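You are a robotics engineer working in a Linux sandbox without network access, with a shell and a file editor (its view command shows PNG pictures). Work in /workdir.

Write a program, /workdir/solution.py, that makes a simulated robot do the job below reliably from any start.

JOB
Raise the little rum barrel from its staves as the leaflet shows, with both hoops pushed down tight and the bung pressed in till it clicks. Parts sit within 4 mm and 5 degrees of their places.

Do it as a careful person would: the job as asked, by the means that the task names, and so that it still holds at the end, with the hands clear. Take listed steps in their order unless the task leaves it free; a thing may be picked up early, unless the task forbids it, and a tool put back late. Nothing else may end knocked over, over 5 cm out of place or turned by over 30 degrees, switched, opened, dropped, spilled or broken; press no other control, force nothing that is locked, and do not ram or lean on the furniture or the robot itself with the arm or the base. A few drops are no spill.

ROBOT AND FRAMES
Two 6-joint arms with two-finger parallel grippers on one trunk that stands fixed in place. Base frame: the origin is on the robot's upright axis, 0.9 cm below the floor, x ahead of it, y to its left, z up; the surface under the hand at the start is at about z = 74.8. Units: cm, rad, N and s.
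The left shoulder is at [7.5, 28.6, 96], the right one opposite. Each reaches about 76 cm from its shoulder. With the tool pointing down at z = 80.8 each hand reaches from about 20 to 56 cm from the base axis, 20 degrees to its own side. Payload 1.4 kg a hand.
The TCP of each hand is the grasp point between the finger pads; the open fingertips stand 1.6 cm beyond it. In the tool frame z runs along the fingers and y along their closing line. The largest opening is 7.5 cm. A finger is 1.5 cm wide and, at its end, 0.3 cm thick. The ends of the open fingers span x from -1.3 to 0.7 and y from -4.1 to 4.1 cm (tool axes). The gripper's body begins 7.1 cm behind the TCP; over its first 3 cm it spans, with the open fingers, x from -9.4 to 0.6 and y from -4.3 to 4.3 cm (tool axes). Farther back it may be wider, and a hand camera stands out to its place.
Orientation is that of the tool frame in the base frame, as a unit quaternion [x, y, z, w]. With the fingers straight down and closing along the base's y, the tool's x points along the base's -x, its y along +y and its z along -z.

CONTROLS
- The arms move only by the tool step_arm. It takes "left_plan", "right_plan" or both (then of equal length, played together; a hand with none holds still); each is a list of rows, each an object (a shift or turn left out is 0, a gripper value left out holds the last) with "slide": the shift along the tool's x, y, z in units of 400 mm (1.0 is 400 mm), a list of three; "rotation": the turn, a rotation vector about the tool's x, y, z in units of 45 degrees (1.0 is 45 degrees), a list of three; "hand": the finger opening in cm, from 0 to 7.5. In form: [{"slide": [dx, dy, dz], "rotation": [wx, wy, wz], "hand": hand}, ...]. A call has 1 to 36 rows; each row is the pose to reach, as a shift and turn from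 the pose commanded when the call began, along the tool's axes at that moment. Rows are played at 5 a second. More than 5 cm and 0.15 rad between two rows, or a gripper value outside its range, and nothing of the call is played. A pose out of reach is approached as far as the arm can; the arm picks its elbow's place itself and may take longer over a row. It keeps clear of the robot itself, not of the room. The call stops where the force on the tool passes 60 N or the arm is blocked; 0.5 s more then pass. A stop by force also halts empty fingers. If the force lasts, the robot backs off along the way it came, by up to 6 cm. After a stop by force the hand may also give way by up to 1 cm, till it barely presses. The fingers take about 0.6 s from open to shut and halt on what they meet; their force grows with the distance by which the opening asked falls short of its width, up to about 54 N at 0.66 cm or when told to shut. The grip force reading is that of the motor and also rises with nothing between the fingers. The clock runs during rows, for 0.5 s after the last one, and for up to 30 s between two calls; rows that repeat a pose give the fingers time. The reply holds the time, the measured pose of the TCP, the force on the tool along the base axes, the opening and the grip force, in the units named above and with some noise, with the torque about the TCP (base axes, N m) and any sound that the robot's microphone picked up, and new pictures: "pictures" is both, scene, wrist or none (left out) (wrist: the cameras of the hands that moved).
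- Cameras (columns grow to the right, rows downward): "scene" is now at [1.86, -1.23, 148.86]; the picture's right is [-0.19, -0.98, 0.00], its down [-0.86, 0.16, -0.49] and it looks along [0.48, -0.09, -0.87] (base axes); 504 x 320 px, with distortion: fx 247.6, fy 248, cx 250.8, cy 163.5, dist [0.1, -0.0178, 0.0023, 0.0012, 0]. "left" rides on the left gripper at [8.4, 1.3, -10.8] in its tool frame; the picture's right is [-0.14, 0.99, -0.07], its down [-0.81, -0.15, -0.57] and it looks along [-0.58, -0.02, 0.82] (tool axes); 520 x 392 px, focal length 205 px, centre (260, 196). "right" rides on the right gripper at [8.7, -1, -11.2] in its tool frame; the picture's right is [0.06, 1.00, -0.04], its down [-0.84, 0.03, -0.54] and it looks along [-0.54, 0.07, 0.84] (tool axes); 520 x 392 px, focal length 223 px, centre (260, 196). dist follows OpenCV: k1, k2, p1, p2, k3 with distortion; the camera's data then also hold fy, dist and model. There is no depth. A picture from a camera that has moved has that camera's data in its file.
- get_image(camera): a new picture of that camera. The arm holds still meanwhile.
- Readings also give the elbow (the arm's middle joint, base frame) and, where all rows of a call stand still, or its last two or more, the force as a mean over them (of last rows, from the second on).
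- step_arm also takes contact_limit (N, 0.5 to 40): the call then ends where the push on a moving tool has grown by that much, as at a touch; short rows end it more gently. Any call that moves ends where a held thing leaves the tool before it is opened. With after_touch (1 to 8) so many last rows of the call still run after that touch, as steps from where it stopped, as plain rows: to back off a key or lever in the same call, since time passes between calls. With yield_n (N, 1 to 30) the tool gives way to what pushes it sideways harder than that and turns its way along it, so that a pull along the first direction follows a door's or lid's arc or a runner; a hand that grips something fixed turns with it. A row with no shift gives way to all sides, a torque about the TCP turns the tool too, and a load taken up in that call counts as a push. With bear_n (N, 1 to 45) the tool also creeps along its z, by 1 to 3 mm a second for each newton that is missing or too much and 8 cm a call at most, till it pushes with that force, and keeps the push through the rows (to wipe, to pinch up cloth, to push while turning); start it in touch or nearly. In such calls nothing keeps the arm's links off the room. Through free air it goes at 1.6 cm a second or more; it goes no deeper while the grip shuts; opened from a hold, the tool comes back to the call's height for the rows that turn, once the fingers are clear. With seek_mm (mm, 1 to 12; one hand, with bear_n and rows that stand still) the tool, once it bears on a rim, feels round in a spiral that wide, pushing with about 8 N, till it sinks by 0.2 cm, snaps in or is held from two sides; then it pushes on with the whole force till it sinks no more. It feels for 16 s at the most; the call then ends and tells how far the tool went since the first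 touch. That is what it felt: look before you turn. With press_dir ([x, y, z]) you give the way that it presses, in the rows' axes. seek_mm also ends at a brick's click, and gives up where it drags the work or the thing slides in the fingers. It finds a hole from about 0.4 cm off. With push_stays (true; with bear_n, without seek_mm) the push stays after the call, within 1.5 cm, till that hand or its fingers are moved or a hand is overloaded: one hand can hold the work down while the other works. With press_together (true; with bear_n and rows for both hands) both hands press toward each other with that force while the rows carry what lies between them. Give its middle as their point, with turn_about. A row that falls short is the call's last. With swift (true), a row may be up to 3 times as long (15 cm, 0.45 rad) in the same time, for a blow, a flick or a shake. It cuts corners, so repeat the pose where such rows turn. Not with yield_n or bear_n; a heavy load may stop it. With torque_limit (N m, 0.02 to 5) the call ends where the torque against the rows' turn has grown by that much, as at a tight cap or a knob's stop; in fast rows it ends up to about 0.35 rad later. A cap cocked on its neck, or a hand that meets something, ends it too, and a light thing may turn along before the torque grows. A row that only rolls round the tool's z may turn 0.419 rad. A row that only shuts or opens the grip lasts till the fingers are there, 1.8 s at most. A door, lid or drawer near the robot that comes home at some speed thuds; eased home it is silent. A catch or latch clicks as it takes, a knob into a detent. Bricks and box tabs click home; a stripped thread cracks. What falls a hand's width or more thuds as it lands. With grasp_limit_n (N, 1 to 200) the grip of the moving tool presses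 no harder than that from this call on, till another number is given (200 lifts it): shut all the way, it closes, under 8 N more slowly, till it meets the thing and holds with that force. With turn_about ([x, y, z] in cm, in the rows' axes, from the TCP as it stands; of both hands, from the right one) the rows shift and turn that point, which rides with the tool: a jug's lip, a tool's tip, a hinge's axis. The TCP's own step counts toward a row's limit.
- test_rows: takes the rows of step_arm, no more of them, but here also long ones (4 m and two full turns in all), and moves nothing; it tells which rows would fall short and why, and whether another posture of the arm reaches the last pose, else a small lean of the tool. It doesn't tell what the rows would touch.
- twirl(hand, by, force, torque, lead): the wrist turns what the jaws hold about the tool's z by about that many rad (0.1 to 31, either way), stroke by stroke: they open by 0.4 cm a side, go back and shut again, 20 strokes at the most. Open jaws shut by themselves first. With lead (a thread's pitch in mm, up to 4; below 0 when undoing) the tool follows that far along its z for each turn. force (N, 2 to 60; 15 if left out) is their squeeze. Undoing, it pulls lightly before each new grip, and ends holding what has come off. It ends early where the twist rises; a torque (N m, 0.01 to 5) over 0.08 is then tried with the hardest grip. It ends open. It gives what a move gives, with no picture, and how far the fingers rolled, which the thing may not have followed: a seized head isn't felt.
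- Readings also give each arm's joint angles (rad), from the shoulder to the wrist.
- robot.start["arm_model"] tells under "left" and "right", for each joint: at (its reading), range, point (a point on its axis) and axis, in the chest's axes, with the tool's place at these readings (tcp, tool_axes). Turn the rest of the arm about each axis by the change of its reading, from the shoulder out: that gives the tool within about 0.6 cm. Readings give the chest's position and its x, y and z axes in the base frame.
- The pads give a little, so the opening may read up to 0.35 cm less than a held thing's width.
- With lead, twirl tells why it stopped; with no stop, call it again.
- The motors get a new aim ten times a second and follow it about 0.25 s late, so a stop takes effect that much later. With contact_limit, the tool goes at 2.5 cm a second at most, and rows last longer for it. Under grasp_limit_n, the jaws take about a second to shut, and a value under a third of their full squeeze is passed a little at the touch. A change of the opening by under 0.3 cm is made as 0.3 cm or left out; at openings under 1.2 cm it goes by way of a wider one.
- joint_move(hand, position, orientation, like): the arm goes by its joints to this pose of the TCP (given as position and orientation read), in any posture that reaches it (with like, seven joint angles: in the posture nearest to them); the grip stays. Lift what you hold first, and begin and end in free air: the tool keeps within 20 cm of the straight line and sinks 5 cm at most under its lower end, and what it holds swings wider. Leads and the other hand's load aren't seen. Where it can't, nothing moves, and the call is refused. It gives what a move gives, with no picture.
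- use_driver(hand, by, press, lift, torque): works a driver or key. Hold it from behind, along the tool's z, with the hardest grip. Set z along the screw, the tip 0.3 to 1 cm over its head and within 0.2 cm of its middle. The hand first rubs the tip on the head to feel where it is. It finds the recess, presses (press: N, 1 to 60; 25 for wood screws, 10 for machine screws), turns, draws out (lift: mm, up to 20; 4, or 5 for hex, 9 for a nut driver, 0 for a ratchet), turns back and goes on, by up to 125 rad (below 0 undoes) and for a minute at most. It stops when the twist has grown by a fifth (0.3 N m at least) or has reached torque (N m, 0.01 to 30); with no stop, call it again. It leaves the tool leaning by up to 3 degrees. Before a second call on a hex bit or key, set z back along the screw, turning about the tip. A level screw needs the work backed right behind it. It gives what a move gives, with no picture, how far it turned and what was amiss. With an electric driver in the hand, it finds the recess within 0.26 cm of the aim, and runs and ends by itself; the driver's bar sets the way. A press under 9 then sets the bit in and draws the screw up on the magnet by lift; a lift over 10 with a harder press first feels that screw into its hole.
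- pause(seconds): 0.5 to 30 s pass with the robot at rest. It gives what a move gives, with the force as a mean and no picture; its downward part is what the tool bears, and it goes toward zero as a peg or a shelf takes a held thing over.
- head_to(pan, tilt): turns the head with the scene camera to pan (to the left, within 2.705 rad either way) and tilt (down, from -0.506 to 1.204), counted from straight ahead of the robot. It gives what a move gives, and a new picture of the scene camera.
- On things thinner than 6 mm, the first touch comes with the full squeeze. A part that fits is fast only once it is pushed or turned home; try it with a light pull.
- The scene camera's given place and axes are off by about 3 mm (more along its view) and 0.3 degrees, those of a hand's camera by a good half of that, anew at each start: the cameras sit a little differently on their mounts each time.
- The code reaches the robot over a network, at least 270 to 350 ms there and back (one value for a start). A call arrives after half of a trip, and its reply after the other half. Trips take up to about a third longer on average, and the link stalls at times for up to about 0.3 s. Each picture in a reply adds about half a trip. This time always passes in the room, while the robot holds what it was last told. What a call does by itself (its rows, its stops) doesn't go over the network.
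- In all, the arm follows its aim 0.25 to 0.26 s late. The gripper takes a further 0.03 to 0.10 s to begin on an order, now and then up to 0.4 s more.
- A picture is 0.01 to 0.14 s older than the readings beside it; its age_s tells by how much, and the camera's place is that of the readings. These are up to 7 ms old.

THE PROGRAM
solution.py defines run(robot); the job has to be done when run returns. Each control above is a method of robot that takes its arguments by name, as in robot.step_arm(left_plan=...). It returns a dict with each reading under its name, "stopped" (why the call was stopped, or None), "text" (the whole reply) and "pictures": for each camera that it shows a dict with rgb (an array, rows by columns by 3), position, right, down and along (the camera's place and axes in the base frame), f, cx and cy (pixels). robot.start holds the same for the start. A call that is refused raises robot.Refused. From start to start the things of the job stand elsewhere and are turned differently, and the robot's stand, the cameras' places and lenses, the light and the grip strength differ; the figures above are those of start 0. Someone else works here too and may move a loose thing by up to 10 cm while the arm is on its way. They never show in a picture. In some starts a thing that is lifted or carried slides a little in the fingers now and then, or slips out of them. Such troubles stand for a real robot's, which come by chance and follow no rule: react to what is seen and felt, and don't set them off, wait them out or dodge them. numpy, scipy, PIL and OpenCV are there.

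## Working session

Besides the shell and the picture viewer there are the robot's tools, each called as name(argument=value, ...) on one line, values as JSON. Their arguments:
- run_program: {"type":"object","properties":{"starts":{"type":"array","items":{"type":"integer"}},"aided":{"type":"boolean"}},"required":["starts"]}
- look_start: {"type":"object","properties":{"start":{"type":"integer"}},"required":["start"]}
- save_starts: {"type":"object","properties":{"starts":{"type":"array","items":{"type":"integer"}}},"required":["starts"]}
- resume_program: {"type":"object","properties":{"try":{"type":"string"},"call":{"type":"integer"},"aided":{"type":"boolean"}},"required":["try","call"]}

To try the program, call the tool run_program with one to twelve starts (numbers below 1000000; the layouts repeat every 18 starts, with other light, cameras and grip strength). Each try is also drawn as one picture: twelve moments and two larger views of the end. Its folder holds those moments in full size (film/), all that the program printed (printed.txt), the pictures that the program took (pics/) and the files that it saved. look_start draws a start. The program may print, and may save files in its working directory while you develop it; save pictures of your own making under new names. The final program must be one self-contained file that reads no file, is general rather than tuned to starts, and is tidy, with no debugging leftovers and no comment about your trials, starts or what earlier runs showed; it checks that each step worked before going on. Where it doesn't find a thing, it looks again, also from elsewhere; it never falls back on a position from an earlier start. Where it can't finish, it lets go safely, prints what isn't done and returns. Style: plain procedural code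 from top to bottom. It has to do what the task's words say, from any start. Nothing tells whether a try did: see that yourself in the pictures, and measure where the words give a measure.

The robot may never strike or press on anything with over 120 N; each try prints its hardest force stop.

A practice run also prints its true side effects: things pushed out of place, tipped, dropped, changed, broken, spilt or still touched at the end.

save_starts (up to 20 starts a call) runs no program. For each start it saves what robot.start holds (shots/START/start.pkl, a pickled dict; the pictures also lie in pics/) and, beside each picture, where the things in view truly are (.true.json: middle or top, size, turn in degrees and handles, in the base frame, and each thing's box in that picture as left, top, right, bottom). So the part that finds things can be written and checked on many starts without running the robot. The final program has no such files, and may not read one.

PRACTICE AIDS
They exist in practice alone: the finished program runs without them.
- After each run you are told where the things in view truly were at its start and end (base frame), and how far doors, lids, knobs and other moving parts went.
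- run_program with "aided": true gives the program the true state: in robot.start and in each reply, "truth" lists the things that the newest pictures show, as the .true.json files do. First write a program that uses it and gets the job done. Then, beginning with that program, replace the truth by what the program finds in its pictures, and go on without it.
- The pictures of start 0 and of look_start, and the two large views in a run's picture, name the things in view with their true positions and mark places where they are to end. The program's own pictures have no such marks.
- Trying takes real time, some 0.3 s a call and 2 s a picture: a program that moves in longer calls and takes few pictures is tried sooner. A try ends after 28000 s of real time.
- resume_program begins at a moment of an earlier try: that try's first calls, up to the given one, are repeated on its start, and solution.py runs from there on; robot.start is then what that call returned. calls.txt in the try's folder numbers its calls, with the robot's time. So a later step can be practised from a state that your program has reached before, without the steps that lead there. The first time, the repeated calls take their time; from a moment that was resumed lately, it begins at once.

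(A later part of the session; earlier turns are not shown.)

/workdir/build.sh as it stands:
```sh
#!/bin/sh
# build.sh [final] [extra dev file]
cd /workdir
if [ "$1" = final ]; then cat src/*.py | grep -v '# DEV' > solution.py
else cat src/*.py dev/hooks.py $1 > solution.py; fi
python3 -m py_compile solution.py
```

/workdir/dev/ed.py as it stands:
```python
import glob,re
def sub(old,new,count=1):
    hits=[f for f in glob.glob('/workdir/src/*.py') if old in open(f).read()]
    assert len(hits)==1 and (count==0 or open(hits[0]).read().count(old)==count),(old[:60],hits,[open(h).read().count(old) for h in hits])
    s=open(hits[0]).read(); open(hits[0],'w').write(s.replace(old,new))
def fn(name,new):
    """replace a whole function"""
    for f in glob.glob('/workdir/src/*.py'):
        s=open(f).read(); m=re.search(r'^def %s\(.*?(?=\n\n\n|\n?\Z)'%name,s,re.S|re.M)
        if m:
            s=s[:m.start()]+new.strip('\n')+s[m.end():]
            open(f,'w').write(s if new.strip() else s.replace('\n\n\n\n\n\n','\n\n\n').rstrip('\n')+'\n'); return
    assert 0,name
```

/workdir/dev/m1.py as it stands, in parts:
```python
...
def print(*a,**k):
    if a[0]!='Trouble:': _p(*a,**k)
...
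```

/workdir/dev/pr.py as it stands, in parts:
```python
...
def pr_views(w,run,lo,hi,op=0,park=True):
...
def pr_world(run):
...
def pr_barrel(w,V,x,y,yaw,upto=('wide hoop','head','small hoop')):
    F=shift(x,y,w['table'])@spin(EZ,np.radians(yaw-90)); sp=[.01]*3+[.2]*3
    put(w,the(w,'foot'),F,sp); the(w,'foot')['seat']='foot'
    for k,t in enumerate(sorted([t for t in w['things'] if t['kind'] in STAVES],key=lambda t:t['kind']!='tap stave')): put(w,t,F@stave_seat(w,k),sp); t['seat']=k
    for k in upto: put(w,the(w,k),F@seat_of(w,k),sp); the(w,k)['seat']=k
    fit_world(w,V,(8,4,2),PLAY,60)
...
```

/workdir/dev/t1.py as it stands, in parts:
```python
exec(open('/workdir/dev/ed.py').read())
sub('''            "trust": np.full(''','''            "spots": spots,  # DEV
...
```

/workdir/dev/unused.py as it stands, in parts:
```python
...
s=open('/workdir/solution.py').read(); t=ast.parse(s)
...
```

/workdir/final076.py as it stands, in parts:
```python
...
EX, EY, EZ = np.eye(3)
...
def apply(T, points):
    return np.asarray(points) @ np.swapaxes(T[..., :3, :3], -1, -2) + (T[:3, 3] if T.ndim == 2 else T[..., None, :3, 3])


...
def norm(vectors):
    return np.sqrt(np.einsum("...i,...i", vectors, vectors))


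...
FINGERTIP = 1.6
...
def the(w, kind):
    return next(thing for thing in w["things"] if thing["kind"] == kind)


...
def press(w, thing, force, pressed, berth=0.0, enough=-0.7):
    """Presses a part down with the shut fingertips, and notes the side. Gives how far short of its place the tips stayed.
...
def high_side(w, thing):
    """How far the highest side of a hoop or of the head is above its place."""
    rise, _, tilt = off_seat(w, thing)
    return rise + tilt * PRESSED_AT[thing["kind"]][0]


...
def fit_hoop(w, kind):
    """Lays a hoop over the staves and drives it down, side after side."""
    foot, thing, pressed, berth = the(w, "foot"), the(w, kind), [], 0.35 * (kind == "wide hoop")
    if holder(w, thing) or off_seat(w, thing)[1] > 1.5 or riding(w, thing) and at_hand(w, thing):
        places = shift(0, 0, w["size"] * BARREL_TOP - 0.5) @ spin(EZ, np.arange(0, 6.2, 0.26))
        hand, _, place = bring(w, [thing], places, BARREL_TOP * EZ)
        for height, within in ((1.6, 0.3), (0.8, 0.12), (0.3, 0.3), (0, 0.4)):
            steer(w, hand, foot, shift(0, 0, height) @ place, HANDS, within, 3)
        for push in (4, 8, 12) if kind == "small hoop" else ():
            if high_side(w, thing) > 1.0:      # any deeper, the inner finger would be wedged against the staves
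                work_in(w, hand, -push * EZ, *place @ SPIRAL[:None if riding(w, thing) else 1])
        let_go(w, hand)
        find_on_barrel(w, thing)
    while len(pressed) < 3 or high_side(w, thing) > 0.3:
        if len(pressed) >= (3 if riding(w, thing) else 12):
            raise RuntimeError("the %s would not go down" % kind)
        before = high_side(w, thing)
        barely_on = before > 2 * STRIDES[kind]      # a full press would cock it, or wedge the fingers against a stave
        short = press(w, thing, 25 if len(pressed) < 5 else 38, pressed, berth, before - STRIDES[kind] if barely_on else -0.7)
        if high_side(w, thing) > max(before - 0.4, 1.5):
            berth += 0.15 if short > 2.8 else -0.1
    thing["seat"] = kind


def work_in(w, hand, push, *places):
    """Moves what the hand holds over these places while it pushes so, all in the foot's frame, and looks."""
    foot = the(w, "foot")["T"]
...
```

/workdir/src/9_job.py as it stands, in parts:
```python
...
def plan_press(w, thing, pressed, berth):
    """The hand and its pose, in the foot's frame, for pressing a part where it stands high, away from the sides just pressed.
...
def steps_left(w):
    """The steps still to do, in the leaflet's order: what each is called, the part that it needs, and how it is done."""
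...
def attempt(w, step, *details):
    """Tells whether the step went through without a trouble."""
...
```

```bash
cd /workdir; python - <<'E'
exec(open('/workdir/dev/ed.py').read())
sub('''            berth += 0.15 if short > 2.8 else -0.1
    thing["seat"] = kind
''','''            berth += 0.15 if short > 2.8 else -0.1
    thing["seat"] = kind
    for force in (25, 31, 38) if kind == "wide hoop" else ():
        if thing["shown"] < 120 or high_side(w, thing) > 0.3:      # a glimpse of it does not prove that it is down
            press(w, thing, force, pressed, berth)
''')
E
./build.sh final; python dev/unused.py; python dev/wrap.py; ./build.sh final; cp solution.py final077.py; diff final076.py solution.py; cat /tmp/g199.py; sed -n 1645,1653p solution.py; sed -n 752,792p solution.py
```

```text
undefined set()
once ['ij', 'down', 'along', 'position', 'cx', 'cy', 'block', 'rotation', 'meant', 'nearest']
s=open('/tmp/f199.py').read(); exec(s[:s.index("for mode in")])
survey={'75_199':(995,1034,{'left':0,'right':2.7}),'75_198':(1674,1715,{'left':.9,'right':0})}[run]
for version in ('final075.py','final076.py'):
    exec(open('/workdir/'+version).read()); run=sys.argv[1]; w=copy.deepcopy(W0); print(version)
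    for t in w['things']: t['leeway']=0
    for lo,hi,hoop,l,r in seq:
        v={k['hand']:k for k in pr_views(w,run,lo,hi,{'left':l,'right':r},False)}; picture=lambda w,h:v[h]
        if hoop:
            if the(w,'wide hoop')['T'] is None: put(w,the(w,'wide hoop'),shift(*hoop),[.04]*3+[.3]*3)
            attempt(w,find_on_barrel,the(w,'wide hoop')); print('  off seat',np.array(off_seat(w,the(w,'wide hoop'))))
        else:
            look(w,*HANDS,reaches=(12,7,4,2))
        if lo not in (965,968,971): rep(lo)
    V=pr_views(w,run,*survey)
    if '76' in version: expect_staves_shifted(w)
    take_stock(w,V); note_seats(w); print('  left:',[s[0] for s in steps_left(w)],'foot',round(float(the(w,'foot')['support']),2),np.array(off_seat(w,the(w,'wide hoop'))),flush=True)


def give_up_on(w, thing, trouble):
    """Ends the step, and drops the belief about where this thing lies, unless it is part of the standing barrel."""
    if not holder(w, thing) and (thing["seat"] is None or sum(part["seat"] is not None for part in w["things"]) < 4):
        lose(thing)
    raise RuntimeError(trouble)


    For the foot, those of all the parts that sit on it count too."""
    own = len(w["doubt"])
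    count = own + 6 * len(views)
    stiffness = np.diag(np.r_[np.zeros(own), np.tile(play, len(views)) ** -2])
    stiffness[:own, :own] = np.linalg.inv(w["doubt"])
    drift, barrel = np.zeros(count), [thing["terms"][0] for thing in known(w) if thing["seat"] is not None]
    for reach in reaches:
        matches, slopes, moves = [], [], np.zeros((len(views), 6, count))
        for number, view in enumerate(views):
            moves[number][:, ARM_TERMS[view["hand"]]], moves[number][:, own + 6 * number + np.arange(6)] = camera_slopes(w, view)
            near = [thing for thing in known(w) if thing["kind"] != "leaflet" and in_sight(view, thing, distance)]
            faces = faces_in_view(w, view, near)
            for thing in near:
                match = edge_matches(w, view, faces, thing, reach)
                if match:
                    matches.append(match | {"owner": np.full(len(match["trust"]), thing["terms"][0])})
                    slopes.append(match["by camera"] @ moves[number] + match["by thing"] @ thing_slopes(w, thing, count))
                    slopes[-1][:, SIZE_TERM] = match["by size"]
        for thing in w["things"]:
            thing["shown"], thing["support"] = 0, 0.0
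        if not matches:
            return
        found = joined(matches)
        change, doubt, fits = best_change(found, np.concatenate(slopes), stiffness, drift, reach)
        drift += change
        w["doubt"] = (doubt + doubt.T)[:own, :own] / 2
        w["size"] *= 1 + change[SIZE_TERM]
        for view, move in zip(views, moves):
            view["T"] = nudged(view["T"], move @ change)
        for hand, arm in w["arms"].items():
            arm["errors"] += change[ARM_TERMS[hand]]
            if arm["held"]:
                arm["grip"] = nudged(arm["grip"], change[arm["held"]["terms"]])
        for thing in known(w):
            its = np.isin(found["owner"], barrel if thing["seat"] == "foot" else thing["terms"][0])
            thing["T"] = nudged(thing["T"], change[thing["terms"]])
            thing["shown"], thing["support"] = its.sum(), support(found["plain"][its], fits[its])
        carry_along(w)


def in_sight(view, thing, distance):
Traceback (most recent call last):
  File "<stdin>", line 2, in <module>
  File "<string>", line 4, in sub
AssertionError: ('            berth += 0.15 if short > 2.8 else -0.1\n    thing', [], [])
```

```bash
cd /workdir; cat dev/ed.py; grep -n "berth += 0.15" -B4 -A5 src/9_job.py; cat dev/pr.py
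```

```text
import glob,re
def sub(old,new,count=1):
    hits=[f for f in glob.glob('/workdir/src/*.py') if old in open(f).read()]
    assert len(hits)==1 and (count==0 or open(hits[0]).read().count(old)==count),(old[:60],hits,[open(h).read().count(old) for h in hits])
    s=open(hits[0]).read(); open(hits[0],'w').write(s.replace(old,new))
def fn(name,new):
    """replace a whole function"""
    for f in glob.glob('/workdir/src/*.py'):
        s=open(f).read(); m=re.search(r'^def %s\(.*?(?=\n\n\n|\n?\Z)'%name,s,re.S|re.M)
        if m:
            s=s[:m.start()]+new.strip('\n')+s[m.end():]
            open(f,'w').write(s if new.strip() else s.replace('\n\n\n\n\n\n','\n\n\n').rstrip('\n')+'\n'); return
    assert 0,name
443-        before = high_side(w, thing)
444-        barely_on = before > 2 * STRIDES[kind]      # a full press would cock it, or wedge the fingers against a stave
445-        short = press(w, thing, 25 if len(pressed) < 5 else 38, pressed, berth, before - STRIDES[kind] if barely_on else -0.7)
446-        if high_side(w, thing) > max(before - 0.4, 1.5):
447:            berth += 0.15 if short > 2.8 else -0.1
448-        snap(w, "pressed")  # DEV
449-    thing["seat"] = kind
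450-
451-
452-def work_in(w, hand, push, *places):
exec(open('/workdir/dev/ld.py').read())
import json,copy
def _num(f): return int(f.split('/')[-1].split('_')[0])
def pr_views(w,run,lo,hi,op=0,park=True):
    V=[]
    for f in sorted(glob.glob('/workdir/runs/0%s_start%s/pics/*t.json'%tuple(run.split('_'))),key=_num):
        if not lo<=_num(f)<=hi: continue
        h=f[:-5].split('_')[-1]; p=json.load(open(f)); p['rgb']=cv2.imread(f[:-4]+'png')[...,::-1]
        w['arms'][h]['opening']=op[h] if isinstance(op,dict) else op
        if park: w['arms'][OTHER[h]]['read']=PARKED.copy()
        note_readings(w,dict(text='',pictures={h:p})); V.append(new_view(w,h,p)|{'call':_num(f)})
    return V
def pr_world(run):
    c='/tmp/pr%s.pkl'%run
    if not os.path.exists(c):
        D='/workdir/runs/0%s_start%s/'%tuple(run.split('_')); st=dict(text='',pictures={})
        if os.path.exists(D+'start.pkl'): st=pickle.load(open(D+'start.pkl','rb'))[0]
        else: st=pickle.load(open('/workdir/shots/%s/start.pkl'%run.split('_')[1],'rb'))
        w=new_world(types.SimpleNamespace(start=st)); w['dbg']=[]; w['robot']=None
        V=pr_views(w,run,1,50,7.5)[:18]; calibrate(w,V); find_table(w,V); find_size(w,V); find_things(w,V,KINDS); take_stock(w,V)
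        pickle.dump((w,V),open(c,'wb'))
    return pickle.load(open(c,'rb'))
def pr_barrel(w,V,x,y,yaw,upto=('wide hoop','head','small hoop')):
    F=shift(x,y,w['table'])@spin(EZ,np.radians(yaw-90)); sp=[.01]*3+[.2]*3
    put(w,the(w,'foot'),F,sp); the(w,'foot')['seat']='foot'
    for k,t in enumerate(sorted([t for t in w['things'] if t['kind'] in STAVES],key=lambda t:t['kind']!='tap stave')): put(w,t,F@stave_seat(w,k),sp); t['seat']=k
    for k in upto: put(w,the(w,k),F@seat_of(w,k),sp); the(w,k)['seat']=k
    fit_world(w,V,(8,4,2),PLAY,60)
def wload(f):
    w,V=pickle.load(open(f,'rb')); w.setdefault('missed',[])
    for t in w['things']: t.setdefault('tries',0)
    return w,V
```

```bash
cd /workdir; grep -c "a glimpse" src/9_job.py; python - <<'E'
exec(open('/workdir/dev/ed.py').read())
if 'a glimpse of it' not in open('/workdir/src/9_job.py').read():
    sub('''    thing["seat"] = kind


def work_in''','''    thing["seat"] = kind
    for force in (25, 31, 38) if kind == "wide hoop" else ():
        if thing["shown"] < 120 or high_side(w, thing) > 0.3:      # a glimpse of it does not prove that it is down
            press(w, thing, force, pressed, berth)


def work_in''')
E
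./build.sh final; python dev/unused.py; python dev/wrap.py; ./build.sh final; cp solution.py final077.py; diff final076.py solution.py
cat > /tmp/k196.py <<'E'
exec(open('/workdir/dev/pr.py').read())
exec(open('/workdir/final077.py').read())
R='75_196'; W,V0=pr_world(R)
for lo,hi in ((2042,2043),(2016,2031)):
    w=copy.deepcopy(W)
    for t in w['things']: t.setdefault('leeway',0)
    for k in ('head','small hoop','bung'): the(w,k)['T']=None
    V=[v for v in pr_views(w,R,lo,hi,2.0,False) if norm(v['T'][:2,3]-[38.2,0])<32][-4:]
    pr_barrel(w,V,38.2,0,-100,('wide hoop',))
    h=the(w,'wide hoop'); v={k['hand']:k for k in V}; picture=lambda w,hand:v.get(hand,V[-1])
    ok=attempt(w,find_on_barrel,h)
    print(lo,'found',ok,'seat',h['seat'],'shown',h['shown'],'high %.2f'%high_side(w,h),'-> press again:',bool(h['shown']<120 or high_side(w,h)>0.3))
    hand,place,side=plan_press(w,h,[EX,-EX,EY],0.35); print('  plan',hand,np.round(apply(place,FINGERTIP*EZ),2),np.round(side,2),'left',[s[0] for s in steps_left(w)],flush=True)
E
timeout 100 python /tmp/k196.py
```

```text
0
undefined set()
once ['ij', 'down', 'along', 'position', 'cx', 'cy', 'block', 'rotation', 'meant', 'nearest']
2520a2521,2523
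>     for force in (25, 31, 38) if kind == "wide hoop" else ():
>         if thing["shown"] < 120 or high_side(w, thing) > 0.3:      # a glimpse of it does not prove that it is down
>             press(w, thing, force, pressed, berth)
2042 found True seat wide hoop shown 89 high 0.25 -> press again: True
  plan left [ 1.68  5.91 14.69] [0.27 0.96 0.  ] left ['head', 'small hoop', 'bung']
2016 found True seat wide hoop shown 37 high 1.54 -> press again: True
  plan right [ 4.84 -3.21 15.92] [ 0.85 -0.53  0.  ] left ['head', 'small hoop', 'bung']
```

```bash
cd /workdir; sed "s/('final075.py','final076.py')/('solution.py',)/; s/if '76' in version: //" /tmp/g199.py > /tmp/g199b.py; (timeout 90 python /tmp/g199b.py 75_199 | tail -2) & (timeout 90 python /tmp/g199b.py 75_198 | tail -2); wait; echo ---; grep -n "DEV\|open(\|pickle\|truth\|imwrite\|snap(\|print(" solution.py; head -12 solution.py
```

```text
1665 foot 51/756 hoop 62 0:36(0.2) 1:64(0.4) 2:79(0.5) 3:49(0.1) 4:45(-0.1) 5:48(-0.2) 6:24(-0.4) 7:60(-0.3)
  left: ['wide hoop', 'head', 'small hoop', 'bung'] foot 0.62 [3.19 1.13 0.07]
986 foot 76/739 hoop 81 0:71(-0.5) 1:78(-0.3) 2:81(0.0) 3:73(0.3) 4:48(0.3) 5:65(0.3) 6:70(0.1) 7:77(-0.3)
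  left: ['wide hoop', 'head', 'small hoop', 'bung'] foot 0.78 [1.2  0.49 0.1 ]
---
2683:        print("Trouble:", trouble)
2707:        print("Not done:", ", ".join(step[0] for step in steps_left(w)))
"""Raises the table barrel: foot, tap stave, oak staves, wide hoop, head, small hoop, bung.

Lengths are in cm and angles in rad. A pose is a 4x4 matrix in the base frame.
"""
import os
import re

os.environ.setdefault("OPENBLAS_NUM_THREADS", "1")

import cv2
import numpy as np
from scipy.ndimage import gaussian_filter, minimum_filter1d
```

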